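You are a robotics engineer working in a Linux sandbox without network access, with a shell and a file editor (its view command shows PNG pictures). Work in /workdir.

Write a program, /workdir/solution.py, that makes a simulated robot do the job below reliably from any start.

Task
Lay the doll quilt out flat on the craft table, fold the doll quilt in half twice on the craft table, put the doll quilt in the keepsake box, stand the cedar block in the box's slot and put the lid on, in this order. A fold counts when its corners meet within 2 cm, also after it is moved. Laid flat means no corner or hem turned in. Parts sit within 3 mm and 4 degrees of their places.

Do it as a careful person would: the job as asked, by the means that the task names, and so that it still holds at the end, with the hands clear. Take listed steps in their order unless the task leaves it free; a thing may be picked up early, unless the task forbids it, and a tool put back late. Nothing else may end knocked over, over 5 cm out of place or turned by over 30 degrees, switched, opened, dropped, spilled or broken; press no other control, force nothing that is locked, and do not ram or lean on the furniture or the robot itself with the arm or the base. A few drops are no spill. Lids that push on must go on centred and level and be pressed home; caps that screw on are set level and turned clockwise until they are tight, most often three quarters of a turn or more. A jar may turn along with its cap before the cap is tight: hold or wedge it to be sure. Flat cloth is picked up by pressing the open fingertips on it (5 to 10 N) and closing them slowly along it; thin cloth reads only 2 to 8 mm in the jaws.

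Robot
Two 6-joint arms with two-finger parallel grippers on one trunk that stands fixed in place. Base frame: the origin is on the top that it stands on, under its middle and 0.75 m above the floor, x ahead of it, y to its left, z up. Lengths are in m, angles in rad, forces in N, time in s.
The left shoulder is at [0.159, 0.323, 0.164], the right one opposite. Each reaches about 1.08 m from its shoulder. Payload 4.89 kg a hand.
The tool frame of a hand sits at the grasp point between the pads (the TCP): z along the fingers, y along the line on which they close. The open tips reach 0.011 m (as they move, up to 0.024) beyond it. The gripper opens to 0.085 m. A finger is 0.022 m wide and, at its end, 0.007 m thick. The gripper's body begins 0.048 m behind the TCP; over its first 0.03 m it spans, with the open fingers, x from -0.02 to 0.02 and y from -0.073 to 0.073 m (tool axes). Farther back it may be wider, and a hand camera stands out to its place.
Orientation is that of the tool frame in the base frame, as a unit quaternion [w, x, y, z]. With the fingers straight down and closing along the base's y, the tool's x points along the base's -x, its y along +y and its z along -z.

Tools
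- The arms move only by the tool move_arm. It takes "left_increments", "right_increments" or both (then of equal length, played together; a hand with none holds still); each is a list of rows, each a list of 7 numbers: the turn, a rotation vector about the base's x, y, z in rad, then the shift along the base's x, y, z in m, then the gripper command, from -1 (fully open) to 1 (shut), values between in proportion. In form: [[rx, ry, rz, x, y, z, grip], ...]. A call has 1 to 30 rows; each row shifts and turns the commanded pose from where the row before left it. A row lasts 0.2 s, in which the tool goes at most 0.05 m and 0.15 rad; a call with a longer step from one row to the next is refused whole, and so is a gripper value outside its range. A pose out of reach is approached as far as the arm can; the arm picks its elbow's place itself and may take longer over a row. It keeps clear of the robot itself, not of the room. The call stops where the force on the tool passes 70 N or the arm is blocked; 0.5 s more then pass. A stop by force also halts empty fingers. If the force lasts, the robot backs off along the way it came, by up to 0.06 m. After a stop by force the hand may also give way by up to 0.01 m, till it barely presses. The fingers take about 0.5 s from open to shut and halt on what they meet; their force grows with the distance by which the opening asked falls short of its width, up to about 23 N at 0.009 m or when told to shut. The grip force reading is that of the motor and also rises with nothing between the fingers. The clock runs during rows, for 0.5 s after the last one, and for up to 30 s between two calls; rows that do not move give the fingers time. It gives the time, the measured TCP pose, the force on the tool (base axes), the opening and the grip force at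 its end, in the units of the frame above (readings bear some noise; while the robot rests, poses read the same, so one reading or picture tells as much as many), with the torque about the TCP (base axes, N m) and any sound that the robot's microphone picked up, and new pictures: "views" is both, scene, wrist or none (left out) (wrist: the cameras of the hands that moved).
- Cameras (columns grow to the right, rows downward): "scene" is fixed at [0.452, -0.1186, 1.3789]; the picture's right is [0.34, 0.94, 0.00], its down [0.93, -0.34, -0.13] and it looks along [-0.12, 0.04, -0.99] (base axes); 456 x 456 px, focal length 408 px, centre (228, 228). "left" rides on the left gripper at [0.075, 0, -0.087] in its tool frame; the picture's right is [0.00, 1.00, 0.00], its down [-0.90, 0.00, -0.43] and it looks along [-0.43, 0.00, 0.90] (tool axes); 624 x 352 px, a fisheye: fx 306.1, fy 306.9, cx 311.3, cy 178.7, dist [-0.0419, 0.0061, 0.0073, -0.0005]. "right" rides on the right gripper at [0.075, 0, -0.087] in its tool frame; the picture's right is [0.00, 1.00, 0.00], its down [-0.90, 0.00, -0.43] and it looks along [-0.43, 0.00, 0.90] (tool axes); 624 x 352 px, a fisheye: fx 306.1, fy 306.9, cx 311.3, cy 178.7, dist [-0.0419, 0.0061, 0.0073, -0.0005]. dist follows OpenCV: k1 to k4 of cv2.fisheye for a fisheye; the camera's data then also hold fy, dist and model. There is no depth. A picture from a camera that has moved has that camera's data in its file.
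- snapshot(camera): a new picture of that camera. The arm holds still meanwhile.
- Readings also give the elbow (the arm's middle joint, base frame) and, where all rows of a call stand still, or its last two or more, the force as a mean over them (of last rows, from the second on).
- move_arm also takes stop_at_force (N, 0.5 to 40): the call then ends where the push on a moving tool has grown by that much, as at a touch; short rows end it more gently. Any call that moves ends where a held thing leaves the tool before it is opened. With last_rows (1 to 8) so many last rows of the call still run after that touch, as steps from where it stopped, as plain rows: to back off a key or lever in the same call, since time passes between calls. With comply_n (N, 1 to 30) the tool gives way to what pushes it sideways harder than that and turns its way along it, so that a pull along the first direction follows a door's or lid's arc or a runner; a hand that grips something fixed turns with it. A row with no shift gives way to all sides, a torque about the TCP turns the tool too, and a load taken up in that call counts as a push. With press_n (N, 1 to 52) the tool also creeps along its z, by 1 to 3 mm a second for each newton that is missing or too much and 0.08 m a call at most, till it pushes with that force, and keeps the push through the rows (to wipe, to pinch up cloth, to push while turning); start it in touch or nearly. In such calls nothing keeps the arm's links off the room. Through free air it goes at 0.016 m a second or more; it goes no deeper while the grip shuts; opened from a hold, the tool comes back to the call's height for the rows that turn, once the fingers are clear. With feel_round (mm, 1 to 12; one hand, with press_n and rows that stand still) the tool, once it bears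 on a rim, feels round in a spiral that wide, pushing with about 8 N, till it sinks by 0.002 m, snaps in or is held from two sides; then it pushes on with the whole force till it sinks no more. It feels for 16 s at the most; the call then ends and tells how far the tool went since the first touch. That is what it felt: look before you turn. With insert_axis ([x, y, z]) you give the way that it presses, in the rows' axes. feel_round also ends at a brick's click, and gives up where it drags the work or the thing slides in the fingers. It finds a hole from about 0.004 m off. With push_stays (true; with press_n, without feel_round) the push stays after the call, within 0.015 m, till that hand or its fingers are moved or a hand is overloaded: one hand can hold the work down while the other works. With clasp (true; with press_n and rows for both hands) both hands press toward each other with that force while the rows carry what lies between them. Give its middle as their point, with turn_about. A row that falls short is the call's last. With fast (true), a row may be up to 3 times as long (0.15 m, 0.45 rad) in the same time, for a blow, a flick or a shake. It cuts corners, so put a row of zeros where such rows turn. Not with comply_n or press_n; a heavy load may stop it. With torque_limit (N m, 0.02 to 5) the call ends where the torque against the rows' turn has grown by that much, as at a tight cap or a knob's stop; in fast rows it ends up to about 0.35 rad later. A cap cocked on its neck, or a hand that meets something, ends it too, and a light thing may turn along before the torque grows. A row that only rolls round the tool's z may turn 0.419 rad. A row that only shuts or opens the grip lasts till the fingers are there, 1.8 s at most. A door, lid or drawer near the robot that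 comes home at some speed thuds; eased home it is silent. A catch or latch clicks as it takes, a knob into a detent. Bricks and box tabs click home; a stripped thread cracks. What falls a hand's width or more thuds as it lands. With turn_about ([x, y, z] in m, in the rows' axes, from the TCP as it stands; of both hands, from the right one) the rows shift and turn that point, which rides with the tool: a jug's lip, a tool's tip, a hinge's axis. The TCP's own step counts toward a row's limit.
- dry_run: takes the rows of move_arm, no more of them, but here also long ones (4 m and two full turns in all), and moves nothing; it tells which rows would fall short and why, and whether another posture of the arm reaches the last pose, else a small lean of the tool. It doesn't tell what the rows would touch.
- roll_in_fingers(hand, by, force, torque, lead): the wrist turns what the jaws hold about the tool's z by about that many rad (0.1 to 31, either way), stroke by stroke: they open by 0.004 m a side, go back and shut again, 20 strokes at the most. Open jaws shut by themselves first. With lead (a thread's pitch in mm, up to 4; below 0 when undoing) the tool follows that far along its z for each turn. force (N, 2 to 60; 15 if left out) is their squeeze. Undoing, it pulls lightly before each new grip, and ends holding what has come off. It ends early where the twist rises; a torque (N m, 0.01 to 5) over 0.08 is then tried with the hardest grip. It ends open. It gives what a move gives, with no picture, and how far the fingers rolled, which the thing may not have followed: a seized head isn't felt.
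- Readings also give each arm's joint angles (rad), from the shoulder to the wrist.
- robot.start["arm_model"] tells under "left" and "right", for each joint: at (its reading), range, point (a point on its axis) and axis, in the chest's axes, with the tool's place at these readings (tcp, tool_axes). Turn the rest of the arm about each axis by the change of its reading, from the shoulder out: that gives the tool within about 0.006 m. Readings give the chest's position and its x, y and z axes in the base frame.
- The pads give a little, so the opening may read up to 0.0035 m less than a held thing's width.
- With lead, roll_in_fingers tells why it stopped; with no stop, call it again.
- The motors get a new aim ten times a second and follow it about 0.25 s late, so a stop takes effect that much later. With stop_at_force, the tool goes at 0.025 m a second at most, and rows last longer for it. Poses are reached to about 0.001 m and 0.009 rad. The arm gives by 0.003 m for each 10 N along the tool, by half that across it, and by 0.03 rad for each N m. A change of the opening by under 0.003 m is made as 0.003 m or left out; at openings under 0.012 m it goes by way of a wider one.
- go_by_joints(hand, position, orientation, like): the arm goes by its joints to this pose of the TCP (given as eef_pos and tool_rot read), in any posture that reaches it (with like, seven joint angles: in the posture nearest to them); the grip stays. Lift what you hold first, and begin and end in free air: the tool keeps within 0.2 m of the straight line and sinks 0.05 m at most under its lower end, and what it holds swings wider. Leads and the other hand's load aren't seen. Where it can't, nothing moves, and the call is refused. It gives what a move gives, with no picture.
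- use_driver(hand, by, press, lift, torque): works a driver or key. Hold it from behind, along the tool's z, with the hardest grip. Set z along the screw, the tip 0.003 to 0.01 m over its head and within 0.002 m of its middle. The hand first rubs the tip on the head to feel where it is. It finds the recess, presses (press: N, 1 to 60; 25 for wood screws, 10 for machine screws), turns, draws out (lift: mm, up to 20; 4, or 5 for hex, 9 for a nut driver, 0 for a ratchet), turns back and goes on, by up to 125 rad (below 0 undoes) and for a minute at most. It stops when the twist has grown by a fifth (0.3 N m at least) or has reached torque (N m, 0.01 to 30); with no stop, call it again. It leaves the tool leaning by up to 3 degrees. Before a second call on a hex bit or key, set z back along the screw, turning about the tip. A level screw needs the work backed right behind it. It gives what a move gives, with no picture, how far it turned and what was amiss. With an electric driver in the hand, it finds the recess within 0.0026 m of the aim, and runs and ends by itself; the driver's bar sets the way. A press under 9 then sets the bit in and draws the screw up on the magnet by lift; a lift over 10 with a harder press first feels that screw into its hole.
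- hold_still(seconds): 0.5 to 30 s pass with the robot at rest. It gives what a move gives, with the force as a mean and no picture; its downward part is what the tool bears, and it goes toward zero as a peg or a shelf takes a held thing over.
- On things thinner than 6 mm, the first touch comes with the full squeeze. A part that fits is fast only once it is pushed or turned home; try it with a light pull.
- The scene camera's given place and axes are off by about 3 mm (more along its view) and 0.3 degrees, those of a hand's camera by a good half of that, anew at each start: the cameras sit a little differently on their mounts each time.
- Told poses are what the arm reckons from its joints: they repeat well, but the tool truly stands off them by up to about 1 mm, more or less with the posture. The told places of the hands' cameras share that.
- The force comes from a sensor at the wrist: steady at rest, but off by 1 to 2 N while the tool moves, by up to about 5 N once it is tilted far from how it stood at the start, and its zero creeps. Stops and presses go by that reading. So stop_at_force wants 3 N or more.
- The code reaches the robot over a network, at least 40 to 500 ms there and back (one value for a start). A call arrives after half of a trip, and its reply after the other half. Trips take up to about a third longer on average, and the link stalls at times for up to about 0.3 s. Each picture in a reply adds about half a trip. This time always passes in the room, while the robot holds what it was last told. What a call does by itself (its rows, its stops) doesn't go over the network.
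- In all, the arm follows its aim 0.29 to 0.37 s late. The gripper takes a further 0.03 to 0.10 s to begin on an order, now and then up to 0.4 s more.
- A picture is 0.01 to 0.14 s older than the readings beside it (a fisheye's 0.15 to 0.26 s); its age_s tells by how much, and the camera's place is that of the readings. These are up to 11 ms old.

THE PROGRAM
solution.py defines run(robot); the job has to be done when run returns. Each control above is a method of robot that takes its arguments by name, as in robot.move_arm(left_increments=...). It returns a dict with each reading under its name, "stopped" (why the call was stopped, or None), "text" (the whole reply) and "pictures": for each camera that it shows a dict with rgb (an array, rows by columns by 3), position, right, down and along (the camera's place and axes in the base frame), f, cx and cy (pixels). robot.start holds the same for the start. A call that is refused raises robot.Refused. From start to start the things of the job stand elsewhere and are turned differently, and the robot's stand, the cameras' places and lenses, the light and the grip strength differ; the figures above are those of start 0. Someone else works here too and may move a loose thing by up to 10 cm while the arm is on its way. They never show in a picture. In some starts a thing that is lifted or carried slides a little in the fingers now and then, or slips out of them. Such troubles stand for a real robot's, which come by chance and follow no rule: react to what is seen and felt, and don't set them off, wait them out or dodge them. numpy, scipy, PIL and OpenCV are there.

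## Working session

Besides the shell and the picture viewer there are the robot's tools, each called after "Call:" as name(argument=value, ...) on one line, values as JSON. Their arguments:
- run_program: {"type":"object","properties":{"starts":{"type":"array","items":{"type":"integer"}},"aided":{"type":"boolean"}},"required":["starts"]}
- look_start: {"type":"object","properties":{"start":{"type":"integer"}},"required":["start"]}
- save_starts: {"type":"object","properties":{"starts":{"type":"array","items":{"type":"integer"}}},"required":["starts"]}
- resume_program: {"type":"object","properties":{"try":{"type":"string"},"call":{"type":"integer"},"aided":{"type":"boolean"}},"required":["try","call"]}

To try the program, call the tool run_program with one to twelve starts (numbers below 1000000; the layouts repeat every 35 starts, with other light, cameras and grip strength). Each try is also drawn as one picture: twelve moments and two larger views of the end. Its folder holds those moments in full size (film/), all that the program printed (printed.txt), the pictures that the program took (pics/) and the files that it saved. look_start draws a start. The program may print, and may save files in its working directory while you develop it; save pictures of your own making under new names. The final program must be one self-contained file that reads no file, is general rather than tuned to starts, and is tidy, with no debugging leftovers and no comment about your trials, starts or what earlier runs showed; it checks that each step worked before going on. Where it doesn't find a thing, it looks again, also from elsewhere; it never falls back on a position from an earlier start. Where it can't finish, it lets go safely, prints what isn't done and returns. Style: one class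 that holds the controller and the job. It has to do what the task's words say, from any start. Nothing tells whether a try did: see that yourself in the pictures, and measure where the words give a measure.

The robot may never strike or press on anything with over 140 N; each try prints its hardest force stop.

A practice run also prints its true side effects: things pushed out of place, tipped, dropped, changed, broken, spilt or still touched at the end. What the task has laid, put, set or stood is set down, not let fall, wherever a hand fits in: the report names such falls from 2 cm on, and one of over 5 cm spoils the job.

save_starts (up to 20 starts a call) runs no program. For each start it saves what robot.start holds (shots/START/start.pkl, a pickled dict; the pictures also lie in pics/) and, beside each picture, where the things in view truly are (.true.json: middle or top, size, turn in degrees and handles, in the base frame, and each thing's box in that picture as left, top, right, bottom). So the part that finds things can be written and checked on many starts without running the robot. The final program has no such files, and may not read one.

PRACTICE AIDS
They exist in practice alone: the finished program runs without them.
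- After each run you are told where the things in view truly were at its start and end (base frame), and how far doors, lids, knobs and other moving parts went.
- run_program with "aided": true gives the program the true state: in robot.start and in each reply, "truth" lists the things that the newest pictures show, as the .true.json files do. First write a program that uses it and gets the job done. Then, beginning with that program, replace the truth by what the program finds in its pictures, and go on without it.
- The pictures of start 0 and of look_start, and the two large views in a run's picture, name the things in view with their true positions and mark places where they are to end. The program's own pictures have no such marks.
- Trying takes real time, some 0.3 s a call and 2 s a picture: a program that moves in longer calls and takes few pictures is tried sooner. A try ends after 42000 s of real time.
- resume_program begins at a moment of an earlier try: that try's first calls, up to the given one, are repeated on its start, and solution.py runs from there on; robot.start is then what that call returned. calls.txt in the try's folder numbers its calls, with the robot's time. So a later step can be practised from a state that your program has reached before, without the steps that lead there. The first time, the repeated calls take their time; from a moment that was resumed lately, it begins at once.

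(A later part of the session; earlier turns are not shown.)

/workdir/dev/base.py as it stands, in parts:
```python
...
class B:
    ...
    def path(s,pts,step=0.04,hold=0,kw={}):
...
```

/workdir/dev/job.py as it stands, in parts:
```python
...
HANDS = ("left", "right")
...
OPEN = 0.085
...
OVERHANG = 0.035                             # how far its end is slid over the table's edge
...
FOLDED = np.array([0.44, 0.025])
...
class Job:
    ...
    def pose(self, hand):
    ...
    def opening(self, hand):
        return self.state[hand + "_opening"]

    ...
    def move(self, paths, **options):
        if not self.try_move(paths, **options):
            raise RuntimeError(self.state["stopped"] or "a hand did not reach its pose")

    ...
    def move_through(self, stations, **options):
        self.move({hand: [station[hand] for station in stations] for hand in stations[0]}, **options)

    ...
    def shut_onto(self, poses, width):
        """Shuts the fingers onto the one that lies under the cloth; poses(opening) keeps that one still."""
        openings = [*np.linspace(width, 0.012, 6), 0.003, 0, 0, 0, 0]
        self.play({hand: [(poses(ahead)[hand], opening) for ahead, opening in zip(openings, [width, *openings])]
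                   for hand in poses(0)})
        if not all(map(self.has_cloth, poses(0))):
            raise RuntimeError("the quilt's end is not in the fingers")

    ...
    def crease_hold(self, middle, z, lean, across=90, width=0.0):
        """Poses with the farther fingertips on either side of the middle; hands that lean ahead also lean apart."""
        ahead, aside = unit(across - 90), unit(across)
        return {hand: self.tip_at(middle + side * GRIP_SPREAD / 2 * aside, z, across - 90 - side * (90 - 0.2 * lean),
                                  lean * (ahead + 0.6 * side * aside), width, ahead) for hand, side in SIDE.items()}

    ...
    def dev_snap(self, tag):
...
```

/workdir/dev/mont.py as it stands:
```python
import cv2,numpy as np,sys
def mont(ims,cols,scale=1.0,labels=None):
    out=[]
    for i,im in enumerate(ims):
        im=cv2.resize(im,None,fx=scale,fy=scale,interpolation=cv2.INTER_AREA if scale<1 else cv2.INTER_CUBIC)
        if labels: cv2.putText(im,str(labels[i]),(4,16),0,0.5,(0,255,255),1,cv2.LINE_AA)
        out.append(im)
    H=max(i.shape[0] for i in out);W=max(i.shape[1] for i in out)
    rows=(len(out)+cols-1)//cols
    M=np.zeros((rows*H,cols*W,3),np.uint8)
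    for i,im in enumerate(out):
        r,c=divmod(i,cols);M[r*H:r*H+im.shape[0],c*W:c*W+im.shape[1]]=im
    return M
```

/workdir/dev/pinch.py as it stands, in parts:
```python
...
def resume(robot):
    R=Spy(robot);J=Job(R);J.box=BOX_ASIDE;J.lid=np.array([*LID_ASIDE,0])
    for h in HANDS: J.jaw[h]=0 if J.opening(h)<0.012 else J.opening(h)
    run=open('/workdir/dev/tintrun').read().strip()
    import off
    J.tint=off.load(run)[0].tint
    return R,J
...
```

```bash
cd /workdir && cat src/40_find_rigid.py src/60_rigid_steps.py
```

```text
    # ------------------------------------------------------------------ finding box, lid and block

    def match_outline(self, picture, z, spot):
        """The rough place of the box's or the lid's outline near the spot, or None."""
        points = self.grid(spot, 0.44, 0.005)
        wood = self.wood(self.sample(picture, points, z)) * (points[..., 0] > 0.12)
        offsets = self.grid((0, 0), 0.23, 0.005)
        best, score = None, 0.4
        for yaw in range(0, 180, 5):
            beyond = gap(np.array([0, 0, yaw]), offsets)
            inner, outer = (beyond < 0) & (beyond > -0.03), (beyond > 0) & (beyond < 0.02)
            match = cv2.filter2D(wood, -1, inner / inner.sum() - outer / outer.sum(),
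                                 borderType=cv2.BORDER_CONSTANT)
            match[length(points - spot[:2]) > 0.25] = 0
            if match.max() > score:
                best, score = np.array([*points.reshape(-1, 2)[match.argmax()], yaw]), match.max()
        return best

    def fit_outline(self, picture, z, place):
        """Fits the outline's four edges; gives the place and the share of the edges that agree."""
        normals = np.repeat([(1, 0), (-1, 0), (0, 1), (0, -1)], 20, 0)
        tangents = normals[:, ::-1] * [-1, 1]
        edge = (normals + tangents * np.tile(np.linspace(-0.9, 0.9, 20), 4)[:, None]) * BOX_HALF
        model = np.column_stack([normals, (tangents * -edge).sum(1), np.ones(len(edge))])
        for reach in (0.02, 0.008):
            across = np.arange(-reach, reach, 0.0005)
            points = (edge[:, None, None] + normals[:, None, None] * across[:, None, None]
                      + tangents[:, None, None] * np.linspace(-0.005, 0.005, 7)[:, None])
            colour = self.sample(picture, placed(place, points), z).mean(2)
            profile = np.clip(colour[..., 0] + colour[..., 1], -0.05, 0.35)
            slope = cv2.GaussianBlur(-np.gradient(profile, axis=1), (13, 1), 2.5)
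            found = across[slope.argmax(1)]
            fit = least_squares(lambda p: model @ p - found, np.zeros(4), loss="cauchy", f_scale=0.001)
            place = np.array([*placed(place, fit.x[:2]), place[2] + np.degrees(fit.x[2])])
        self.dev_grow = fit.x[3]
        return place, np.mean((np.abs(fit.fun) < 0.002) & (slope.max(1) > 0.005)) * (abs(fit.x[3]) < 0.006)

    def has_knob(self, picture, z, place):
        ring = unit(np.arange(0, 360, 15))[None]
        knob, beside, around = (self.sample(picture, place[:2] + ring * radius, z + KNOB)[0]
                                for radius in (0.009, 0.026, 0.07))
        return (np.median(beside, 0) - np.median(knob, 0))[:2].sum() > 0.1 and np.mean(self.wood(around) > 0.3) > 0.7

    def toward_slot(self, picture, box):
        """The empty box's place, with the yaw chosen so that the slot lies on its +y side."""
        points = self.grid((0, SLOT_OFFSET), (0.036, 0.007), 0.001)

        def crossings(place):
            shade = np.median(self.sample(picture, placed(place, points), SLOT_Z)[..., 2], 1)
            return np.sum((shade[2:] - shade[:-2]) ** 2)

        return max(box, box + [0, 0, 180], key=crossings)

    def find(self, hand, spot, lid, z, exact=False):
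        """The place of the lid or the box whose outline lies at height z, looked for about the spot.

        An exact place is the mean of two views half a turn apart, in which the errors of the
        camera's mounting cancel.
        """
        for step in ((0, 0), (0.06, -0.12), (0.06, 0.12), (0, 0)):
            aim, spin = np.asarray(spot[:2]) + step, None
            for _ in range(3):
                picture = self.look(hand, aim, z + 0.4, spin)
                place = self.match_outline(picture, z, aim)
                if place is None:
                    break
                place, share = self.fit_outline(picture, z, place)
                if share > 0.6 and length(place[:2] - aim) < 0.07 and self.has_knob(picture, z, place) == lid:
                    if len(spot) > 2:
                        place[2] = spot[2] + wrap(place[2] - spot[2], 180)
                    elif not lid:
                        place = self.toward_slot(picture, place)
                    if not exact:
                        return place
                    views = [self.fit_outline(self.look(hand, place, z + 0.36, place[2] + turn), z, place)
                             for turn in (0, 180)]
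                    if min(share for _, share in views) > 0.6:
                        return np.mean([place for place, _ in views], 0)
                aim, spin = place[:2], self.spin_for(hand, place, place[2], 180)
        raise RuntimeError("the %s was not found" % ("lid" if lid else "box"))

    def find_box(self, exact=False):
        self.box = self.find("right", self.box, False, RIM_Z, exact)

    def find_lid(self, exact=False):
        self.lid = self.find("left", self.lid, True, LID_Z, exact)

    def find_knob(self, hand, spot):
        """The top of the lid's knob, which also tells where a lid is that does not lie flat."""
        pictures = [self.look(hand, spot[:2] + 0.07 * unit(turn), 0.38) for turn in (0, 120, 240)]
        points, levels = self.grid(spot, 0.22, 0.002), np.arange(0.04, 0.115, 0.004)
        radius = length(self.grid((0, 0), 0.04, 0.002))
        knob, around = radius < 0.013, (radius > 0.018) & (radius < 0.04)
        match = np.array([np.min([cv2.filter2D(self.sample(picture, points, z)[..., :2].sum(-1), -1,
                                               around / around.sum() - knob / knob.sum())
                                  for picture in pictures], 0) for z in levels])
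        if match.max() < 0.1:
            raise RuntimeError("the lid's knob was not found")
        level, row, column = np.unravel_index(match.argmax(), match.shape)
        return np.array([*points[row, column], levels[level]])

    def block_pixels(self, picture, spot, within):
        """The pixels of the cedar-coloured patch of the block's size nearest to the spot, or None."""
        scale = length(picture["position"] - [*spot[:2], 0.03]) / picture["f"]
        red, blue, bright = np.moveaxis(picture["colour"], -1, 0)
        glare = np.clip((picture["rgb"][..., 0] - 235.0) / 15, 0, 1)
        cedar = (np.minimum(red - 0.04, red + blue / 2) > 0.11 - 0.11 * glare) & (blue < 0.08)
        # Against the box or the lid, the block shows only by being lighter than the wood around it.
        wood = np.zeros(red.shape, np.float32)
        for place, z in ((self.lid, 0), (self.lid, LID_Z), (self.box, 0), (self.box, RIM_Z)):
            points = placed(place, self.grid((0, 0), BOX_HALF + 0.003, 0.002)).reshape(-1, 2)
            pixels = self.project(picture, np.insert(points, 2, z, 1)).astype(np.int32)
            cv2.polylines(wood, pixels[:, None, None].repeat(2, 1), False, 1, 5)
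        wood *= (red > -0.02) & (blue < 0.08)
        glow = np.maximum(red + 0.6 * bright - 0.3 * blue, -0.2)
        usual = cv2.GaussianBlur(np.dstack([glow * wood, wood]), (0, 0), 0.035 / scale)
        cedar &= (wood == 0) | (glow > usual[..., 0] / (usual[..., 1] + 1e-6) + 0.13)
        count, labels, stats, middles = cv2.connectedComponentsWithStats(cv2.erode(np.uint8(cedar), np.ones((4, 4))))
        area = stats[:, cv2.CC_STAT_AREA] * scale ** 2
        off = length(middles - self.project(picture, np.array([*spot[:2], 0.03]))) * scale
        fitting = [i for i in range(1, count) if 0.0002 < area[i] < 0.005 and off[i] < within]
        if not fitting:
            return None
        # The patch is grown through glare and shade up to the next edge.
        away = cv2.distanceTransform(np.uint8(labels != min(fitting, key=off.__getitem__)), cv2.DIST_L2, 3)
        unsure = (away < 4) | (away * scale < 0.035) & ((glare > 0.3) & (red + blue > -0.12) | (wood > 0))
        seeds = np.where(away == 0, 1, np.where(unsure, 0, 2)).astype(np.int32)
        return np.argwhere(cv2.watershed(np.ascontiguousarray(picture["rgb"]), seeds) == 1)[:, ::-1]

    def fit_block(self, views, spot):
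        """The block's middle and axes (length, thickness, height) that match its outline in all views."""
        corners = BLOCK / 2 * np.array([(i, j, k) for i in (-1, 1) for j in (-1, 1) for k in (-1, 1)])
        directions = unit(np.arange(0, 360, 15)).T
        extents = [(pixels @ directions).max(0) for _, pixels in views]
        ground = 0.014 if max(gap(self.box, spot) < 0, gap(self.lid, spot) < 0) else 0.002

        def middle(p):
            return np.array([*p[:2] * 0.1, ground + np.abs(Rotation.from_rotvec(p[2:5]).as_matrix()[2]) @ BLOCK / 2])

        def misfit(p):
            points = middle(p) + Rotation.from_rotvec(p[2:5]).apply(corners)
            return np.concatenate([((self.project(picture, points) + p[6:]) @ directions).max(0) + p[5] - extent
                                   for (picture, _), extent in zip(views, extents)])

        guesses = [Rotation.from_euler("ZXY", [yaw, *tip], degrees=True).as_rotvec()
                   for yaw in range(0, 180, 45) for tip in ((0, 0), (90, 0), (0, 90))]
        fit = min((least_squares(misfit, [*spot * 10, *guess, 0, 0, 0], loss="soft_l1", max_nfev=40)
                   for guess in guesses), key=lambda fit: fit.cost)
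        fit = least_squares(misfit, fit.x, loss="cauchy", max_nfev=40)
        self.dev_fit = np.median(np.abs(fit.fun)), *fit.x[5:]
        if np.median(np.abs(fit.fun)) > 2 or abs(fit.x[5]) > 6:
            return None
        return middle(fit.x), Rotation.from_rotvec(fit.x[2:5]).as_matrix()

    def measure_block(self, hand, spot):
        """The block's middle and axes from views round the spot, or None."""
        views = []
        for turn in (-135, -45, 45, 135):
            self.travel({hand: [*spot, 0.19, self.heading(hand, spot) + turn, 0, 0]}, jaw=OPEN)
            picture = self.snap(hand)
            pixels = self.block_pixels(picture, spot, 0.04)
            if pixels is not None:
                views.append((picture, pixels))
        return self.fit_block(views, spot) if len(views) > 1 else None

    def find_block(self):
        """The hand that reaches the block, and the block's middle and axes."""
        for hand, place in (("left", (0.6, 0.38)), ("right", HANDOVER), ("right", self.box[:2]),
                            ("left", (0.5, 0.25)), ("right", (0.3, -0.15))):
            picture = self.look(hand, place, 0.42)
            pixels = self.block_pixels(picture, place, 0.25)
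            if pixels is not None:
                points = self.grid(place, 0.35, 0.003).reshape(-1, 2)
                off = length(self.project(picture, np.insert(points, 2, 0.025, 1)) - pixels.mean(0))
                spot = points[off.argmin()]
                nearer = "left" if spot[1] > HANDOVER[1] + 0.05 else "right"
                if nearer != hand:
                    self.park(hand)
                hand = nearer
                block = self.measure_block(hand, spot)
                if block is not None:
                    return hand, block
            self.park(hand)
        raise RuntimeError("the cedar block was not found")

    def block_is_slotted(self):
        """Whether a light face of the block's size hides the slot, which is dark when empty."""
        self.find_box()
        picture = self.look("right", placed(self.box, (0, SLOT_OFFSET)), 0.3)
        top, *beside = (np.median(self.sample(picture, placed(self.box, self.grid(
            (x, SLOT_OFFSET), (0.018, 0.004), 0.002)), FLOOR_Z + BLOCK[2]) @ [1, 0, 1]) for x in (0, -0.055, 0.055))
        self.robot.note("slotted", top - np.mean(beside), top, np.array(beside))
        return top > np.mean(beside) + 0.13
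    # ------------------------------------------------------------------ box, lid and block

    def slide_box(self, goal):
        """Takes the box by a long wall and slides it to the goal."""
        for _ in range(5):
            self.find_box()
            turn = wrap(goal[2] - self.box[2], 180)
            if length(goal[:2] - self.box[:2]) < 0.015 and abs(turn) < 5:
                return
            outward = self.box[2] + (180 if abs(wrap(self.box[2] + turn / 2)) > 90 else 0)
            spin = self.spin_for("right", self.box, outward + 90 + turn / 2, 180) - turn / 2
            path = [[*(self.box[:2] + (goal[:2] - self.box[:2]) * min(1, 2 * t)
                       + unit(outward + turn * t) * (BOX_HALF[0] - 0.004)), RIM_Z - 0.004, spin + turn * t, 0, 0]
                    for t in np.linspace(0, 1, 9)]
            self.travel({"right": np.add(path[0], [0, 0, 0.04, 0, 0, 0])}, jaw=0.035)
            if not self.touch("right", 0.04, force=8):
                self.grip(["right"], 0)
                if 0.004 < self.opening("right") < 0.014:
                    self.try_move({"right": path[1:]}, speed=0.06)
                    self.box = np.array([*goal[:2], self.box[2] + turn])
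                self.grip(["right"], 0.035)
            self.move({"right": self.shifted("right", z=0.08)})
        raise RuntimeError("the box could not be slid to its place")

    def make_room(self):
        """Moves the box, and the lid if need be, off the part of the table on which the quilt is spread."""
        self.slide_box(BOX_ASIDE)
        self.park("right")
        self.robot.tag = 'lid'
        self.find_lid()
        if placed(self.lid, BOX_HALF * [(1, 1), (1, -1), (-1, 1), (-1, -1)])[:, 1].min() < WORK[1] + 0.225:
            turn = wrap(-self.lid[2], 90)
            self.take_knob("left", [*self.lid[:2], LID_Z + KNOB], self.heading("left", self.lid))
            self.lay_lid("left", LID_ASIDE, turn, 0.1)
            self.find_lid()

    def set_down(self, hand, depth, width):
        """Lowers what the hand holds till it is borne, lets go and draws back."""
        if not self.touch(hand, depth):
            raise RuntimeError("nothing bore what was being set down")
        self.release(hand, width)

    def release(self, hand, width):
        self.grip([hand], width)
        self.move({hand: self.shifted(hand, *attitude(*self.pose(hand)[3:])[:, 2] * -0.07)}, speed=0.1)

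    def take_block(self, hand, middle, axes):
        """Grips the block, and gives the lean at which it then stands upright."""
        axes = axes * np.copysign(1, axes[2])
        top = axes[2].argmax()
        across = 1 if top == 0 else 0
        spin = self.spin_for(hand, middle, bearing(axes[:, across]) + 90, 180)
        lean = unit(bearing(axes[:, top])) * np.degrees(np.arccos(min(axes[2, top], 1)))
        lean *= length(lean) > 9 and gap(self.box, middle) > 0
        if top != 2:
            middle, lean = middle - 0.003 * axes[:, top], lean - 20 * unit(spin)
        pose = self.tip_at(middle[:2], middle[2], spin, lean, BLOCK[across])
        above = pose - [*attitude(*pose[3:])[:, 2] * 0.035, 0, 0, 0]
        self.travel({hand: above}, height=0.13, jaw=BLOCK[across] + 0.018)
        self.try_move({hand: pose}, stop_at_force=5)
        if self.pose(hand)[2] > pose[2] + 0.008:
            raise RuntimeError("the fingers met something over the block")
        self.grip([hand], 0)
        if abs(self.opening(hand) - BLOCK[across]) > 0.004:
            raise RuntimeError("the cedar block is not in the fingers")
        return 0 if top == 2 else 70

    def stand_block(self, hand, lean, height):
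        """Stands the held block upright where both hands reach it."""
        width = self.opening(hand)
        goal = self.tip_at(HANDOVER, BLOCK[2] / 2 + 0.014, 0, (lean, 0), width)
        self.travel({hand: goal}, height=height, speed=0.12)
        self.set_down(hand, 0.03, width + 0.02)

    def put_block(self):
        """Stands the cedar block in the box's slot."""
        if self.block_is_slotted():
            return
        self.park("right")
        hand, block = self.find_block()
        self.robot.note('block', block[0], block[1][2], np.round(self.dev_fit, 1))
        if hand == "left" or abs(block[1][2, 2]) < 0.98 or gap(self.box, block[0]) < 0.05:
            self.stand_block(hand, self.take_block(hand, *block), 0.095 if hand == "left" else 0.125)
            self.park(hand)
            block = self.measure_block("right", HANDOVER)
            if block is None or abs(block[1][2, 2]) < 0.98:
                raise RuntimeError("the cedar block does not stand where it was set down")
        self.find_box(exact=True)
        self.take_block("right", *block)
        z = self.pose("right")[2] + FLOOR_Z
        slot = placed(self.box, (0, SLOT_OFFSET))
        spin = self.spin_for("right", slot, self.box[2] + 90, 180)
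        self.travel({"right": [*slot, z + 0.065, spin, 0, 0]}, height=z + 0.075, speed=0.1, wait=2)
        self.touch("right", 0.07)
        self.robot.note('touch', self.pose("right")[2] - z)
        if 0.008 < self.pose("right")[2] - z < 0.03:
            self.play({"right": [(self.pose("right"), 0)] * 3}, press_n=8, feel_round=5)
            self.robot.note('felt', self.pose("right")[2] - z)
        if self.pose("right")[2] - z > 0.008 or not self.state["stopped"]:
            self.stand_block("right", 0, 0.125)
            raise RuntimeError("the cedar block did not go into the slot")
        self.release("right", BLOCK[0] + 0.012)
        if not self.block_is_slotted():
            raise RuntimeError("the cedar block is not in the slot")

    def take_knob(self, hand, top, spin):
        """Takes the lid by its knob, whose top is at this point."""
        self.travel({hand: [*top[:2], top[2] + 0.035, spin, 0, 0]}, jaw=0.05)
        self.touch(hand, 0.039, force=8)
        if self.pose(hand)[2] > top[2] + 0.013:
            raise RuntimeError("the fingers met something over the lid")
        self.grip([hand], 0)
        if not 0.02 < self.opening(hand) < 0.04:
            raise RuntimeError("the lid's knob is not in the fingers")

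    def carry_lid(self, hand, goal, height):
        try:
            self.travel({hand: goal}, height=height, speed=0.1, wait=2)
        finally:
            self.lid = self.pose(hand)[:2]

    def lay_lid(self, hand, point, turn, height):
        """Carries the held lid to this point of the table, turning it on the way, and lays it down."""
        self.carry_lid(hand, [*point[:2], LID_Z + KNOB + 0.02, self.pose(hand)[3] + turn, 0, 0], height)
        self.set_down(hand, 0.035, 0.05)
        self.park(hand)

    def free_lid(self):
        """Lays a lid that has come to rest against the box, or askew on it, flat on the table."""
        hand = "left" if self.lid[1] > 0.1 else "right"
        top = self.find_knob(hand, self.lid)
        self.take_knob(hand, top, self.spin_for(hand, top, bearing(self.box[:2] - top[:2]) + 90, 180))
        self.lay_lid(hand, (0.36, max(0.28, self.box[1] + 0.42)), 0, 0.17)

    def seat_lid(self, z, spin):
        """Dips one corner of the held lid into the box, pushes it against both walls and levels it."""
        first, second = (np.array([*unit(spin + turn), 0, 0, 0, 0]) for turn in (45, 135))
        over = np.array([*self.box[:2], z + 0.024, spin, *2 * unit(spin + 90)])
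        self.carry_lid("left", over - 0.003 * (first + second), z + 0.035)
        self.touch("left", 0.022)
        pose = self.pose("left")
        self.try_move({"left": [pose + 0.009 * first, pose + 0.009 * (first + second)]}, speed=0.008, wait=2)
        pose = self.pose("left") - 0.002 * (first + second)
        self.try_move({"left": [*pose[:2], pose[2] - 0.009, spin, 0, 0]}, speed=0.008, wait=2)
        self.try_move({"left": self.shifted("left", z=0.002)}, wait=2)
        self.release("left", 0.05)

    def put_lid(self):
        """Sets the lid on the box."""
        try:
            self.find_lid(exact=True)
        except RuntimeError:
            self.park("left")
            self.free_lid()
            self.find_lid(exact=True)
        self.park("left")
        self.find_box(exact=True)
        self.park("right")
        rest, turn = self.lid, wrap(self.box[2] - self.lid[2], 180)
        middle = self.heading("left", (self.lid + self.box) / 2) - turn / 2
        spin = middle + wrap(self.lid[2] + 45 - middle, 90)
        self.take_knob("left", [*self.lid[:2], LID_Z + KNOB], spin)
        self.seat_lid(self.pose("left")[2] + LID_RISE, spin + turn)
        self.grip(["left"], 0)
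        self.touch("left", 0.06, force=8)
        top = self.pose("left")[:3] - [0, 0, self.overhang(0)]
        self.robot.note("knob", top)
        self.move({"left": self.shifted("left", z=0.03)})
        rise = top[2] - (LID_Z + LID_RISE + KNOB)
        if rise > 0.002:
            self.take_knob("left", top, spin + turn)
            self.lay_lid("left", rest, -turn, top[2] + 0.025)
        if abs(rise) > 0.002:
            raise RuntimeError("the lid is not home on the box")
```

```bash
cd /workdir && cat dev/harness.py dev/pinch.py dev/full.py dev/build.py; cat dev/tintrun; ls dev; ls runs | tail -20
```

```text
import sys,pickle,time;sys.path.insert(0,'/workdir/dev')
from job import *
import job
np.set_printoptions(precision=3,suppress=True,linewidth=200)
def variant():
    f='/workdir/dev/counter';n=int(open(f).read());open(f,'w').write(str(n+1));return n
class Spy:
    def __init__(s,r): s.r=r;s.start=r.start;s.Refused=r.Refused;s.truth={};s.n=0;s.tag='';s.log=open('log.txt','w')
    def note(s,*a): print(*a,file=s.log,flush=True)
    def quilt(s):
        q=s.truth.get('doll quilt')
        return q and (q['lies_open'],q['top_z'])
    def keep(s,o): pickle.dump(o,open(f'k{s.n:02d}.pkl','wb'))
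    def __getattr__(s,name):
        def f(**k):
            o=getattr(s.r,name)(**k)
            for t in o.get('truth') or []:
                if 'centre' in t: s.truth[t['name']]=t
            if name=='snapshot':
                s.n+=1;pickle.dump(o,open(f'p{s.n:02d}_{s.tag}.pkl','wb'))
            for l in o['text'].split('\n'):
                if 'reach' in l or 'sound' in l or 'heard' in l: s.note('   !',s.n,s.tag,l[:160])
            if o.get('stopped') and 'as was asked' not in o['stopped']: s.note('   stopped',s.n,s.tag,o['stopped'][:120])
            return o
        return f
def err(J,name,place,period=180):
    t=J.robot.truth.get(name)
    return t and np.round([*(place[:2]-t['centre'][:2])*1000,wrap(place[2]-t['yaw'],period)],1)
def st(J,h): return f"{h[0]} {J.pose(h)} f{J.state[h+'_wrist_force']} t{J.state[h+'_torque']} w{J.opening(h)}"

def guarded(f):
    import traceback
    def run(robot):
        try: f(robot)
        except Exception as e: print('EXC',repr(e)[:150],[f'{x.name}:{x.lineno}' for x in traceback.extract_tb(e.__traceback__)][-5:])
    return run
def clear_quilt(J):
    c=J.robot.truth['doll quilt']['centre'];J.travel({'right':[c[0],c[1],0.07,90,0,0]},jaw=OPEN);J.touch('right',0.045,6);J.grip(['right'],0)
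    J.try_move({'right':[[c[0],c[1],0.12,90,0,0],[0.25,-0.05,0.12,90,0,0],[0.2,-0.1,0.06,90,0,0]]});J.grip(['right'],OPEN);J.park('right')
def spread(R):
    c=np.array(R.truth['doll quilt']['own_corners']);return round(length(c[:,None]-c).max()*1000),np.round((c-c.mean(0))*1000).astype(int).tolist(),R.quilt()
def pairs(R):
    c=np.array(R.truth['doll quilt']['own_corners']);c=c[np.argsort(c[:,0])];return np.round((c[::2]-c[1::2])*1000).astype(int).tolist(),R.quilt()
from harness import *
def resume(robot):
    R=Spy(robot);J=Job(R);J.box=BOX_ASIDE;J.lid=np.array([*LID_ASIDE,0])
    for h in HANDS: J.jaw[h]=0 if J.opening(h)<0.012 else J.opening(h)
    run=open('/workdir/dev/tintrun').read().strip()
    import off
    J.tint=off.load(run)[0].tint
    return R,J
def watch(J,hands):
    play=J.play
    def p(steps,**k):
        r=play(steps,**k)
        J.robot.note('    ',*[f"{h[0]} z{J.pose(h)[2]*1000-J.overhang(J.opening(h))*1000:.1f} lean{np.round(J.pose(h)[4:],1)} f{J.state[h+'_wrist_force']} t{J.state[h+'_torque']} w{J.opening(h)}" for h in hands])
        for h in hands: J.robot.snapshot(camera=h)
        return r
    J.play=p
def bench(R,J,n,draw):
    rng=np.random.default_rng(int(abs(R.start['left_eef_pos'][0])*1e4)+len(R.start['text']))
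    for k in range(n):
        R.snapshot(camera='scene') if k else None
        c=np.array(R.truth['doll quilt']['own_corners'])[:,:2];m=c.mean(0)
        i=max(range(4),key=lambda i:(c[i]+c[i-1])[0]);L,Rr=sorted([i,(i-1)%4],key=lambda k:-c[k][1])
        a=bearing(c[L]-c[Rr]);o=a-90;kw=draw(rng);d={h:rng.uniform(0.012,0.06) for h in HANDS}
        holds={'left':(c[L]-unit(a)*d['left'],o,a-180),'right':(c[Rr]+unit(a)*d['right'],o,a)}
        J.travel({h:[*p,0.11,s,0,0] for h,(p,_,s) in holds.items()},height=0.11,jaw=kw['width'])
        try:
            for h,(p,o,s) in holds.items():
                v=J.see_quilt(J.snap(h),p,0.06,0.001);off=length(v.hem-p)+(np.abs(wrap(v.outward-o))>30)
                if np.min(off,initial=1)>0.015: raise RuntimeError
                near=off<off.min()+0.008;o=bearing(unit(v.outward[near]).mean(0))
                holds[h]=(p+unit(o)*np.median((v.hem[near]-p)@unit(o)),o,s+wrap(o-s-90,180))
        except RuntimeError: R.note('bench nohem');break
        J.pinch_edges(holds,**kw);w0={h:J.opening(h) for h in HANDS}
        for h in HANDS: R.snapshot(camera=h)
        for _ in range(2):
            if J.try_move({h:[*J.pose(h)[:2],0.06,*J.pose(h)[3:]] for h in HANDS},speed=0.1): break
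        for h in HANDS: R.note('BENCH',dict(h=h,n=R.n,d=round(d[h],4),w0=w0[h],w1=J.opening(h),**kw))
        J.try_move({h:[*J.pose(h)[:2],0.031,*J.pose(h)[3:]] for h in HANDS},speed=0.1)
        J.slip_off(HANDS,unit(a-90))
import sys;sys.path.insert(0,'/workdir/dev')
from harness import *
@guarded
def run(robot):
    R=Spy(robot);J=Job(R);J.work()
    R.note('END',J.state['clock'],*[(k,R.truth[k]['centre'],R.truth[k]['yaw'],R.truth[k]['tilt']) for k in ('keepsake box','cedar block','keepsake box lid') if k in R.truth])
import glob
open('/workdir/dev/job.py','w').write('\n'.join(open(f).read() for f in sorted(glob.glob('/workdir/src/*.py'))))
088_start7
__pycache__
base.py
build.py
core.py
counter
crop.py
crops.py
data.py
draw.py
exp.py
fold1.py
fold2.py
full.py
grid.py
harness.py
job.py
lay_box.py
layouts.pkl
mont.py
multi.py
off.py
old_40_silhouette.txt
old_50_trace.txt
pinch.py
plan.py
plan2.py
show.py
surveys.py
t_block.py
t_block2.py
t_block3.py
t_folded.py
t_rigid.py
tintrun
transfer.py
zoom.py
085_start2
086_start2
087_start2
088_start16
088_start2
088_start25
088_start31
088_start6
088_start7
089_start6
090_start6
091_start7
092_start0
092_start1
092_start3
092_start4
092_start5
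092_start6
092_start8
092_start9
```

```bash
cd /workdir && sed -n 255,275p runs/092_start4/calls.txt | cut -c1-330; echo; grep -n "FAILED" runs/092_start{4,6,9}/log.txt; echo; grep -B8 -A2 "end is not in" runs/092_start4/log.txt | cut -c1-300 | head -60
```

```text
255 629.4 s snapshot
256 634.6 s move_arm
257 636.4 s move_arm
258 638.3 s move_arm
259 639.5 s move_arm
260 646.1 s move_arm
261 647.3 s move_arm
262 647.5 s snapshot
263 649.8 s move_arm
264 653.4 s move_arm
265 653.5 s snapshot
266 656.9 s move_arm
267 658.6 s move_arm
268 660.5 s move_arm
269 662.7 s move_arm
270 667.3 s move_arm
271 671.5 s move_arm
272 672.7 s hold_still
273 672.8 s snapshot
274 680.9 s move_arm
275 682.9 s move_arm

runs/092_start4/log.txt:45:FAILED 40 656.9 the quilt's end is not in the fingers
runs/092_start4/log.txt:76:FAILED 67 1091.8 the quilt's corners do not meet
runs/092_start6/log.txt:26:FAILED 30 419.9 the quilt's end is not in the fingers
runs/092_start9/log.txt:29:FAILED 23 455.6 the quilt's end is not in the fingers
runs/092_start9/log.txt:56:FAILED 40 886.8 the folded quilt is not where it was laid

    apex 30 tips [356, 98, 66] [354, -44, 68] w 0.0032 0.0024 f [1.2 0.  0. ] [-0.7  0.6 -0.7] corners [352, 116, 99] [257, 110, 3] [255, 104, 1] [354, 115, 91]
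  corner [0.253 0.11 ]
    down 33 tips [280, 90, 17] [278, -52, 18] w 0.004 0.0024 f [2.  0.1 0.1] [-0.3  1.3 -0.7] corners [267, 102, 45] [248, 107, 8] [247, 101, 1] [271, 106, 41]
    off 35 tips [249, 91, 135] [278, -84, 137] w 0.04 0.0404 f [ 1.7  0.7 -0.7] [-1.   0.6 -1.1] corners [241, 101, 8] [248, 107, 2] [247, 101, 1] [253, 108, 13]
FOLD quarter 38 629.2 true 15 excess [7. 5.] bare 13 whole 0.93 fit [[256, -80], [446, -68], [432, 118], [238, 107]] corners [[0, 0, 1], [1, 6, 2], [-6, 0, 8], [6, 7, 13]]
  dragged {'left': array([-1.6,  0.3,  4.3]), 'right': array([-3.1,  0.4,  5.9])}
    dragged 39 tips [666, 94, 52] [664, -44, 52] w 0.0 0.0 f [ 0.6  0.2 -0.9] [-0.6  0.2 -0.8] corners [528, 117, 8] [535, 122, 2] [534, 116, 1] [541, 122, 13]
    up 40 tips [657, 95, 34] [657, -45, 35] w 0.0848 0.0853 f [ 0.7  0.4 -0.7] [-0.9 -0.8 -0.5] corners [528, 117, 8] [535, 122, 2] [534, 116, 1] [541, 122, 13]
FAILED 40 656.9 the quilt's end is not in the fingers
  top pinched {'left': 0.0024, 'right': 0.004}
  spread 0.15000853309062123
```

```bash
cd /workdir && ls runs/092_start4 | head -30; tail -3 runs/092_start4/calls.txt | cut -c1-300; cat runs/092_start6/log.txt | cut -c1-260 | tail -40
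```

```text
calls.txt
film
film.png
k07.pkl
k09.pkl
k12.pkl
k15.pkl
k17.pkl
k41.pkl
k42.pkl
k46.pkl
k68.pkl
k69.pkl
k72.pkl
k75.pkl
k77.pkl
k78.pkl
k80.pkl
k83.pkl
log.txt
p01_.pkl
p02_room.pkl
p03_room.pkl
p04_lid.pkl
p05_lid.pkl
p06_survey.pkl
p07_survey.pkl
p08_close.pkl
p09_survey.pkl
p100_off.pkl
864 2094.0 s move_arm
865 2095.0 s move_arm
866 2100.2 s move_arm
  table edge 0.7354 [ 1.8 -0.1  0.2]
  edge {'left': [-2.9, 1.2, 10.0, -9.7], 'right': [-2.0, 1.7, 8.2, 30.0]}
  pinched {'left': 0.0025, 'right': 0.0029}
  spread 0.25800017441854567
laid 9 180.9 (0.95, 0.02) corners 3
  dragged {'left': array([-2. , -0.7,  5.1]), 'right': array([-1.3, -0.4,  5.3])}
smoothed 11 222.0 (0.99, 0.007) corners 4 flat True
  fields [-1.402 -3.456 -1.972 -2.06  -1.452 -3.426 -2.036 -2.288] [0.319 0.322 0.314 0.324]
  across 93.98116181956648
  top pinched {'left': 0.0025, 'right': 0.0025}
  spread 0.3382692566580652
FOLD half 15 294.2 true 8 excess [7. 3.] bare 9 whole 0.92 fit [[256, -72], [630, -70], [626, 117], [256, 113]] corners [[625, 108, 1], [255, 112, 1], [258, 113, 3], [629, 115, 3]]
  edge {'right': [-2.9, 2.4, 10.1, 9.7]}
  pinched {'right': 0.0025}
  far corner [0.626 0.117] [0.632 0.117] 91.10843021522686
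    raised 17 tips [626, 117, 104] [596, -24, 83] w 0.0699 0.0025 f [ 0.2  0.9 -0.6] [-0.4 -2.2  0.1] corners [632, 114, 3] [259, 110, 3] [256, 109, 1] [628, 107, 1]
    shut 19 tips [594, 112, 16] [596, -24, 84] w 0.0025 0.0025 f [0.7 1.3 0.3] [-0.5 -1.8  0.4] corners [620, 119, 40] [260, 109, 3] [257, 107, 1] [614, 121, 34]
    apex 20 tips [360, 97, 66] [361, -43, 68] w 0.0025 0.0025 f [-0.9 -0.4  0.4] [ 0.1 -2.3  0.8] corners [356, 103, 100] [260, 109, 3] [257, 107, 1] [358, 105, 94]
  corner [0.258 0.11 ]
    down 23 tips [285, 90, 18] [284, -52, 17] w 0.0029 0.0025 f [ 0.5 -1.4  5.1] [ 0.8 -1.7  0.8] corners [270, 97, 48] [251, 108, 4] [248, 107, 1] [274, 99, 43]
    off 25 tips [254, 91, 134] [284, -83, 136] w 0.0409 0.0405 f [-1.4 -1.2 -1.6] [ 0.  -1.5  0.5] corners [237, 97, 4] [249, 107, 3] [245, 106, 1] [253, 105, 7]
FOLD quarter 28 388.3 true 18 excess [6. 2.] bare 16 whole 0.89 fit [[262, -81], [444, -67], [429, 120], [238, 104]] corners [[0, 0, 1], [4, 1, 3], [-8, -9, 4], [8, -1, 7]]
  dragged {'left': array([-2.3, -0.6,  5.4]), 'right': array([-2. , -0.4,  4.9])}
    dragged 29 tips [715, 95, 52] [716, -44, 52] w 0.0 0.0 f [-1.  -0.8 -1.3] [ 0.4 -0.2  0.6] corners [577, 112, 4] [588, 121, 3] [585, 120, 1] [594, 119, 6]
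    up 30 tips [707, 94, 36] [707, -45, 35] w 0.0851 0.0847 f [ 1.5  1.5 -0.9] [-1.  -1.7  2.6] corners [576, 112, 4] [588, 121, 3] [585, 120, 1] [593, 119, 6]
FAILED 30 419.9 the quilt's end is not in the fingers
   ! 30 quarter right hand out of reach, approached as far as the arm can: row 7 (row 7: joint 3 at its end (1 is at the shoulder); short by 0.01 m and 0.0 rad)
   ! 30 quarter right hand out of reach, approached as far as the arm can: row 1 (row 1: joint 3 at its end (1 is at the shoulder); short by 0.02 m and 0.0 rad)
```

```bash
cd /workdir && python dev/build.py && echo 092_start4 > dev/tintrun && cat dev/off.py && cat > solution.py <<'EOF'
import sys;sys.path.insert(0,'/workdir/dev')
from pinch import *
@guarded
def run(robot):
    R,J=resume(robot)
    J.edge=0.685 if J.pose('left')[0]<0.69 else 0.735
    edge=np.array([J.edge,FOLDED[1]])
    J.move(J.crease_hold(edge + [OVERHANG + 0.008, 0], 0.04, 38, width=OPEN), jaw=OPEN)
    J.move_through([J.crease_hold(edge + [x, 0], z, 38, width=OPEN) for x, z in (
        (OVERHANG + 0.008, -0.01), (0.028, -0.03), (0.008, -0.03), (0.005, 0.008))], speed=0.06)
    try: J.shut_onto(lambda opening: J.crease_hold(edge + [0.005, 0], 0.008, 38, width=opening), OPEN)
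    except RuntimeError as e: print(e)
    print(J.state['stopped'],[J.opening(h) for h in HANDS],J.jaw)
    J.dev_snap('shut')
    J.state=R.hold_still(seconds=1)
    print([J.opening(h) for h in HANDS])
EOF
grep -h "shut" runs/092_start*/log.txt | cut -c1-110
```

```text
import sys,glob,pickle,os
sys.path.insert(0,'/workdir/dev')
from harness import *
from mont import mont
def offline():
    J=Job.__new__(Job);J.tint={};J.random=np.random.default_rng(0);J.box=BOX_ASIDE;J.edge=0.735;return J
def load(run,J=None):
    J=J or offline();out={}
    for f in sorted(glob.glob(f'/workdir/runs/{run}/p*.pkl')):
        o=pickle.load(open(f,'rb'));c,p=next(iter(o['pictures'].items()))
        if c=='scene': continue
        p=J.develop(c,dict(p));p['truth']={t['name']:t for t in o.get('truth') or [] if 'centre' in t};p['tag']=os.path.basename(f)[:-4];p['cam']=c
        out[int(os.path.basename(f)[1:].split('_')[0])]=p
    return J,out
    shut 26 tips [591, 107, 16] [592, -25, 83] w 0.0028 0.0023 f [-2.6  0.9  1.1] [ 1.4  0.1 -0.2] corners [25
    shut 39 tips [740, 95, 9] [739, -44, 8] w 0.0071 0.0064 f [-2.1  1.4  4.9] [-1.4 -0.1  2.4] corners [590, 
    shut 55 tips [588, 107, 16] [595, -24, 84] w 0.0024 0.0027 f [1.9 1.5 0.6] [0.9 0.  0.1] corners [258, 102
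    shut 68 tips [690, 94, 12] [691, -44, 8] w 0.0057 0.0045 f [-1.2  1.2 12. ] [-0.3 -0.8  0.6] corners [547,
    shut 25 tips [588, 110, 15] [593, -24, 84] w 0.0023 0.0023 f [1.4 0.8 0.4] [-1.2  0.6  0.8] corners [607, 
    shut 38 tips [690, 96, 8] [690, -45, 9] w 0.0066 0.0043 f [0.8 0.7 1.9] [-1.1  0.2  3.4] corners [538, 122
    shut 79 tips [592, 106, 16] [594, -26, 85] w 0.0031 0.0023 f [ 0.8  0.6 -0.2] [-1.3 -0.3  1. ] corners [61
    shut 92 tips [691, 95, 9] [690, -45, 9] w 0.007 0.0043 f [-0.3  0.5  3.8] [-0.9  0.9  3.6] corners [546, 1
    shut 29 tips [588, 110, 16] [595, -25, 83] w 0.0032 0.0024 f [-0.8  0.3 -0.2] [-0.9  0.6 -1. ] corners [61
    shut 58 tips [582, 116, 16] [583, -9, 84] w 0.0027 0.0032 f [-0.9  0.6  0. ] [-1.3  0.9 -0.7] corners [247
    shut 95 tips [588, 99, 17] [596, -25, 84] w 0.0032 0.0024 f [ 0.   0.9 -1.5] [-0.6  0.2 -0.8] corners [257
    shut 108 tips [689, 95, 9] [689, -45, 8] w 0.0068 0.0052 f [-1.4  1.5  3.1] [-1.6 -0.5  1.3] corners [544,
    shut 21 tips [598, 97, 16] [597, -26, 84] w 0.0023 0.0027 f [ 0.9 -0.4 -1.6] [-0.6 -1.  -1.6] corners [614
    shut 34 tips [741, 95, 9] [741, -44, 8] w 0.0062 0.0043 f [0.9 0.5 2.5] [-2.6 -2.2  0.2] corners [588, 120
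    shut 19 tips [594, 112, 16] [596, -24, 84] w 0.0025 0.0025 f [0.7 1.3 0.3] [-0.5 -1.8  0.4] corners [620, 
    shut 27 tips [593, 102, 17] [595, -27, 84] w 0.0028 0.0028 f [-1.   0.6  0.7] [-0.1 -0.6  1.1] corners [25
    shut 40 tips [690, 95, 10] [691, -44, 9] w 0.0059 0.0045 f [-1.6  0.9  5.7] [-1.5 -1.4  6.6] corners [535,
    shut 59 tips [594, 105, 16] [595, -27, 84] w 0.0032 0.0024 f [ 0. -2.  0.] [ 2.1  0.8 -0.7] corners [612, 
    shut 72 tips [691, 95, 9] [690, -45, 7] w 0.0064 0.004 f [-1.1 -1.5  3.8] [3.  0.5 0.5] corners [540, 124,
```

Call:
resume_program(try="runs/092_start6", call=164, aided=true)

```text
start 6: the program ran to its end; ended at 424 s after 7 calls; force stops 0; side effects: doll quilt is still touched; picture: runs/093_start6/film.png
truly, at the start (base frame, m): doll quilt middle [0.513, 0.026, 0.021], its own corners [[0.524, -0.013, 0.001], [0.612, 0.051, 0.006], [0.565, 0.143, 0.001], [0.413, -0.085, 0.013]], 30% lying open; craft table top [0.34, 0.05, 0.0], turned 90.0 degrees; keepsake box top [0.505, -0.27, 0.006], turned -7.0 degrees; keepsake box middle [0.507, -0.251, 0.032], turned -7.0 degrees; cedar block middle [0.693, 0.288, 0.027], turned 126.0 degrees; keepsake box lid middle [0.428, 0.441, 0.022], turned 105.0 degrees
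truly, at the end (base frame, m): doll quilt middle [0.675, 0.028, 0.006], its own corners [[0.578, 0.109, 0.004], [0.59, 0.118, 0.003], [0.586, 0.118, 0.001], [0.595, 0.117, 0.006]], 25% lying open; craft table top [0.34, 0.05, 0.0], turned 90.0 degrees; keepsake box middle [0.52, -0.311, 0.032], turned -1.0 degrees; cedar block middle [0.693, 0.288, 0.027], turned 126.0 degrees; keepsake box lid middle [0.331, 0.551, 0.022], turned 90.0 degrees; cedar block board middle [0.668, 0.349, 0.004], turned 94.0 degrees
the quilt's end is not in the fingers
None [0.0123, 0.0055] {'left': 0, 'right': 0}
[0.0123, 0.0055]
```

```bash
cd /workdir && cat dev/multi.py; python dev/multi.py 2 1.2 093_6:1,2 092_3:33,34 && echo ok
```

```text
import sys,glob,pickle,os
sys.path.insert(0,'/workdir/dev')
from mont import *
# multi.py cols scale RUN:ids ...
ims=[];lab=[]
for a in sys.argv[3:]:
    run,ids=a.split(':');d='/workdir/runs/'+run.replace('_','_start')
    fs={int(os.path.basename(f)[1:].split('_')[0]):f for f in glob.glob(d+'/p*.pkl')}
    for n in ids.split(','):
        o=pickle.load(open(fs[int(n)],'rb'));c,p=next(iter(o['pictures'].items()))
        ims.append(p['rgb'][:,:,::-1].copy());lab.append(run+' '+os.path.basename(fs[int(n)])[:-4]+' '+c[0])
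cv2.imwrite('/workdir/viz/a.png',mont(ims,int(sys.argv[1]),float(sys.argv[2]),lab))
ok
```

View /workdir/viz/a.png

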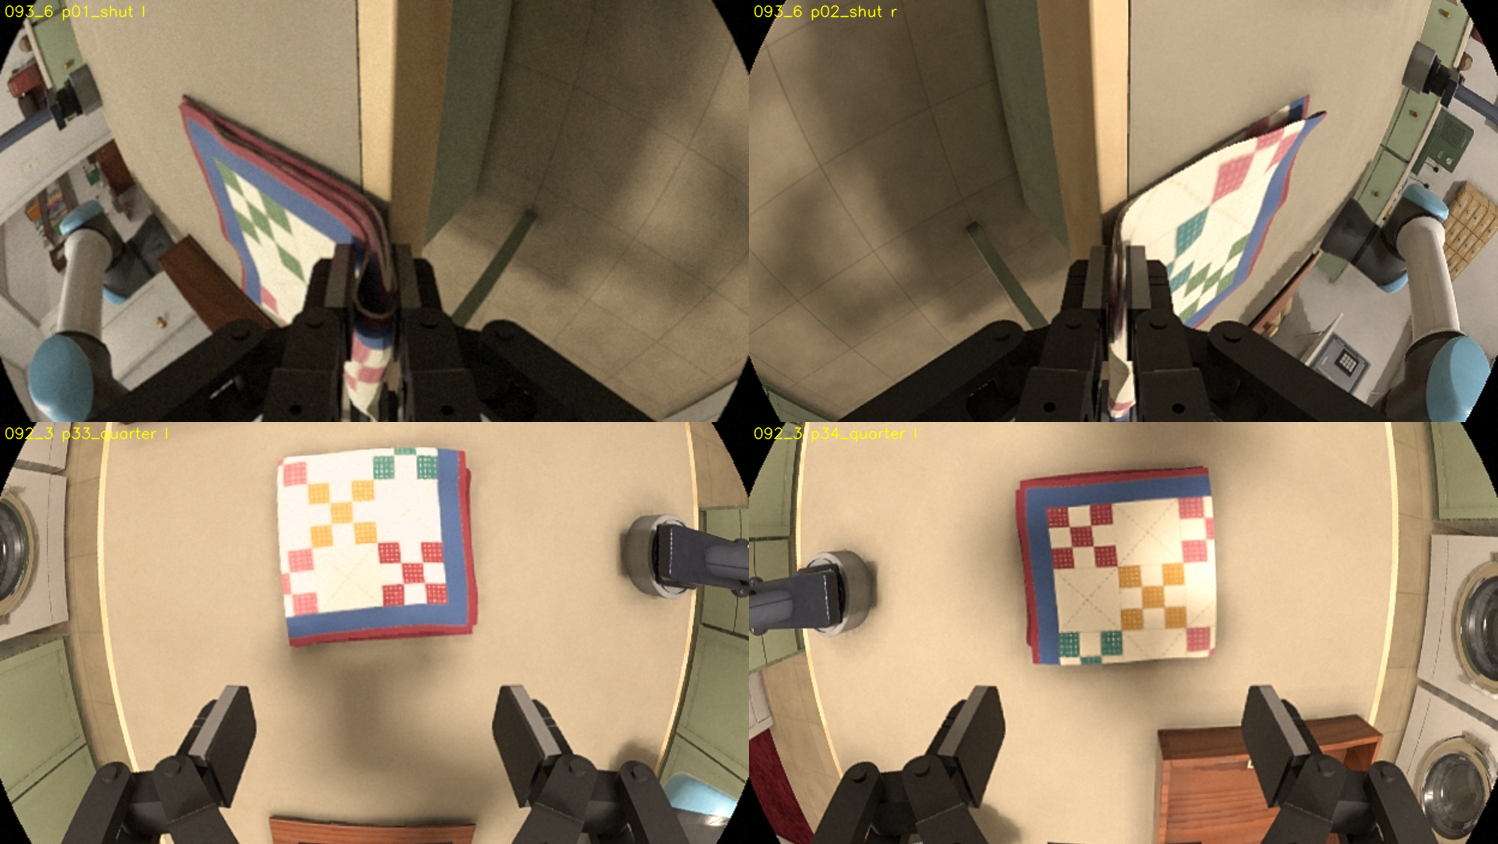

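```bash
cd /workdir && for r in runs/092_start*; do echo $r; grep "^FOLD" $r/log.txt | sed -e 's/fit .*corners/ /' | cut -c1-170; done
```

```text
runs/092_start0
FOLD half 22 491.4 true 6 excess [13.  3.] bare 8 whole 0.93   [[253, 108, 1], [625, 113, 1], [629, 109, 1], [253, 111, 2]]
FOLD quarter 35 588.1 true 13 excess [11.  1.] bare 11 whole 0.93   [[0, 0, 1], [-1, 4, 2], [-3, 4, 5], [-11, -3, 6]]
FOLD boxed 47 671.3 true 13 excess [6. 2.] bare 8 whole 0.89   [[0, 0, 7], [-7, -5, 7], [-12, -4, 9], [-7, -4, 11]]
runs/092_start1
FOLD half 25 544.9 true 14 excess [14. -1.] bare 14 whole 0.00   [[236, 99, 1], [613, 113, 1], [250, 102, 2], [624, 112, 6]]
FOLD half 51 1148.1 true 7 excess [14.  3.] bare 9 whole 0.94   [[255, 106, 1], [626, 107, 1], [624, 114, 1], [253, 111, 1]]
FOLD quarter 64 1240.4 true 17 excess [8. 2.] bare 13 whole 0.92   [[0, 0, 1], [-13, -2, 2], [-4, 6, 3], [-2, 5, 13]]
FOLD boxed 76 1310.5 true 17 excess [9. 4.] bare 10 whole 0.88   [[0, 0, 7], [-16, 0, 7], [-10, -2, 7], [-7, 1, 21]]
runs/092_start3
FOLD half 21 406.5 true 7 excess [18.  0.] bare 11 whole 0.91   [[249, 106, 1], [244, 105, 2], [627, 109, 3], [621, 113, 4]]
FOLD quarter 34 500.2 true 14 excess [9. 4.] bare 11 whole 0.91   [[0, 0, 1], [-5, -1, 2], [-9, -11, 3], [-4, -4, 4]]
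FOLD boxed 46 576.3 true 78 excess [6. 0.] bare 4 whole 0.00   [[0, 0, 7], [-13, -8, 9], [-5, -1, 9], [64, -2, 22]]
FOLD half 75 1230.2 true 12 excess [15.  2.] bare 9 whole 0.91   [[628, 107, 1], [622, 113, 1], [252, 108, 1], [251, 111, 13]]
FOLD quarter 88 1331.2 true 11 excess [5. 0.] bare 8 whole 0.91   [[0, 0, 1], [-8, -2, 9], [-1, 4, 10], [-3, 2, 11]]
FOLD boxed 100 1407.4 true 11 excess [5. 3.] bare 5 whole 0.91   [[0, 0, 7], [-3, 2, 12], [-7, 0, 15], [-4, 4, 17]]
runs/092_start4
FOLD half 25 538.5 true 10 excess [17.  4.] bare 9 whole 0.94   [[627, 116, 1], [253, 108, 1], [623, 107, 1], [255, 114, 2]]
FOLD quarter 38 629.2 true 15 excess [7. 5.] bare 13 whole 0.93   [[0, 0, 1], [1, 6, 2], [-6, 0, 8], [6, 7, 13]]
FOLD half 54 1004.8 true 6 excess [9. 3.] bare 6 whole 0.93   [[609, 124, 1], [614, 126, 2], [240, 107, 7], [245, 110, 7]]
FOLD quarter 67 1091.8 true 29 excess [15.  2.] bare 17 whole 0.00   [[0, 0, 1], [4, 5, 4], [-14, -14, 16], [1, 2, 17]]
FOLD half 91 1676.6 true 30 excess [18.  4.] bare 10 whole 0.94   [[625, 110, 4], [618, 108, 7], [254, 108, 9], [266, 81, 13]]
FOLD quarter 104 1765.7 true 32 excess [8. 3.] bare 10 whole 0.93   [[0, 0, 1], [19, -22, 3], [-10, -9, 6], [-3, -2, 12]]
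FOLD boxed 116 1834.0 true 29 excess [4. 1.] bare 6 whole 0.91   [[0, 0, 7], [17, -19, 9], [-7, -4, 9], [-3, 1, 16]]
runs/092_start5
FOLD half 17 338.8 true 10 excess [17.  4.] bare 8 whole 0.92   [[633, 108, 1], [260, 111, 1], [254, 113, 1], [626, 111, 8]]
FOLD quarter 30 433.7 true 17 excess [8. 6.] bare 8 whole 0.92   [[0, 0, 1], [-6, 0, 2], [-12, 6, 4], [-17, 0, 4]]
FOLD boxed 42 502.4 true 17 excess [7. 4.] bare 6 whole 0.90   [[0, 0, 7], [-3, 0, 8], [-13, 5, 9], [-17, 0, 9]]
runs/092_start6
FOLD half 15 294.2 true 8 excess [7. 3.] bare 9 whole 0.92   [[625, 108, 1], [255, 112, 1], [258, 113, 3], [629, 115, 3]]
FOLD quarter 28 388.3 true 18 excess [6. 2.] bare 16 whole 0.89   [[0, 0, 1], [4, 1, 3], [-8, -9, 4], [8, -1, 7]]
runs/092_start8
FOLD half 23 487.2 true 10 excess [16.  4.] bare 9 whole 0.88   [[253, 107, 1], [630, 107, 1], [622, 113, 1], [252, 112, 8]]
FOLD quarter 36 592.5 true 16 excess [7. 9.] bare 10 whole 0.88   [[0, 0, 1], [-2, 5, 6], [-3, 6, 8], [2, 10, 13]]
FOLD boxed 48 672.2 true 13 excess [6. 3.] bare 7 whole 0.90   [[0, 0, 7], [-3, 0, 12], [-11, -2, 13], [-8, 2, 17]]
runs/092_start9
FOLD half 21 419.1 true 14 excess [13.  1.] bare 8 whole 0.91   [[258, 109, 1], [254, 112, 2], [619, 112, 3], [631, 107, 7]]
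FOLD half 55 1235.5 true 12 excess [16.  3.] bare 9 whole 0.91   [[632, 108, 1], [255, 107, 1], [622, 113, 6], [251, 112, 7]]
FOLD quarter 68 1327.0 true 10 excess [6. 5.] bare 7 whole 0.92   [[0, 0, 1], [-5, 4, 5], [-8, 2, 5], [-6, 6, 7]]
FOLD boxed 80 1398.8 true 14 excess [7. 6.] bare 5 whole 0.91   [[0, 0, 7], [-5, 0, 9], [-12, 1, 10], [-11, 6, 13]]
```

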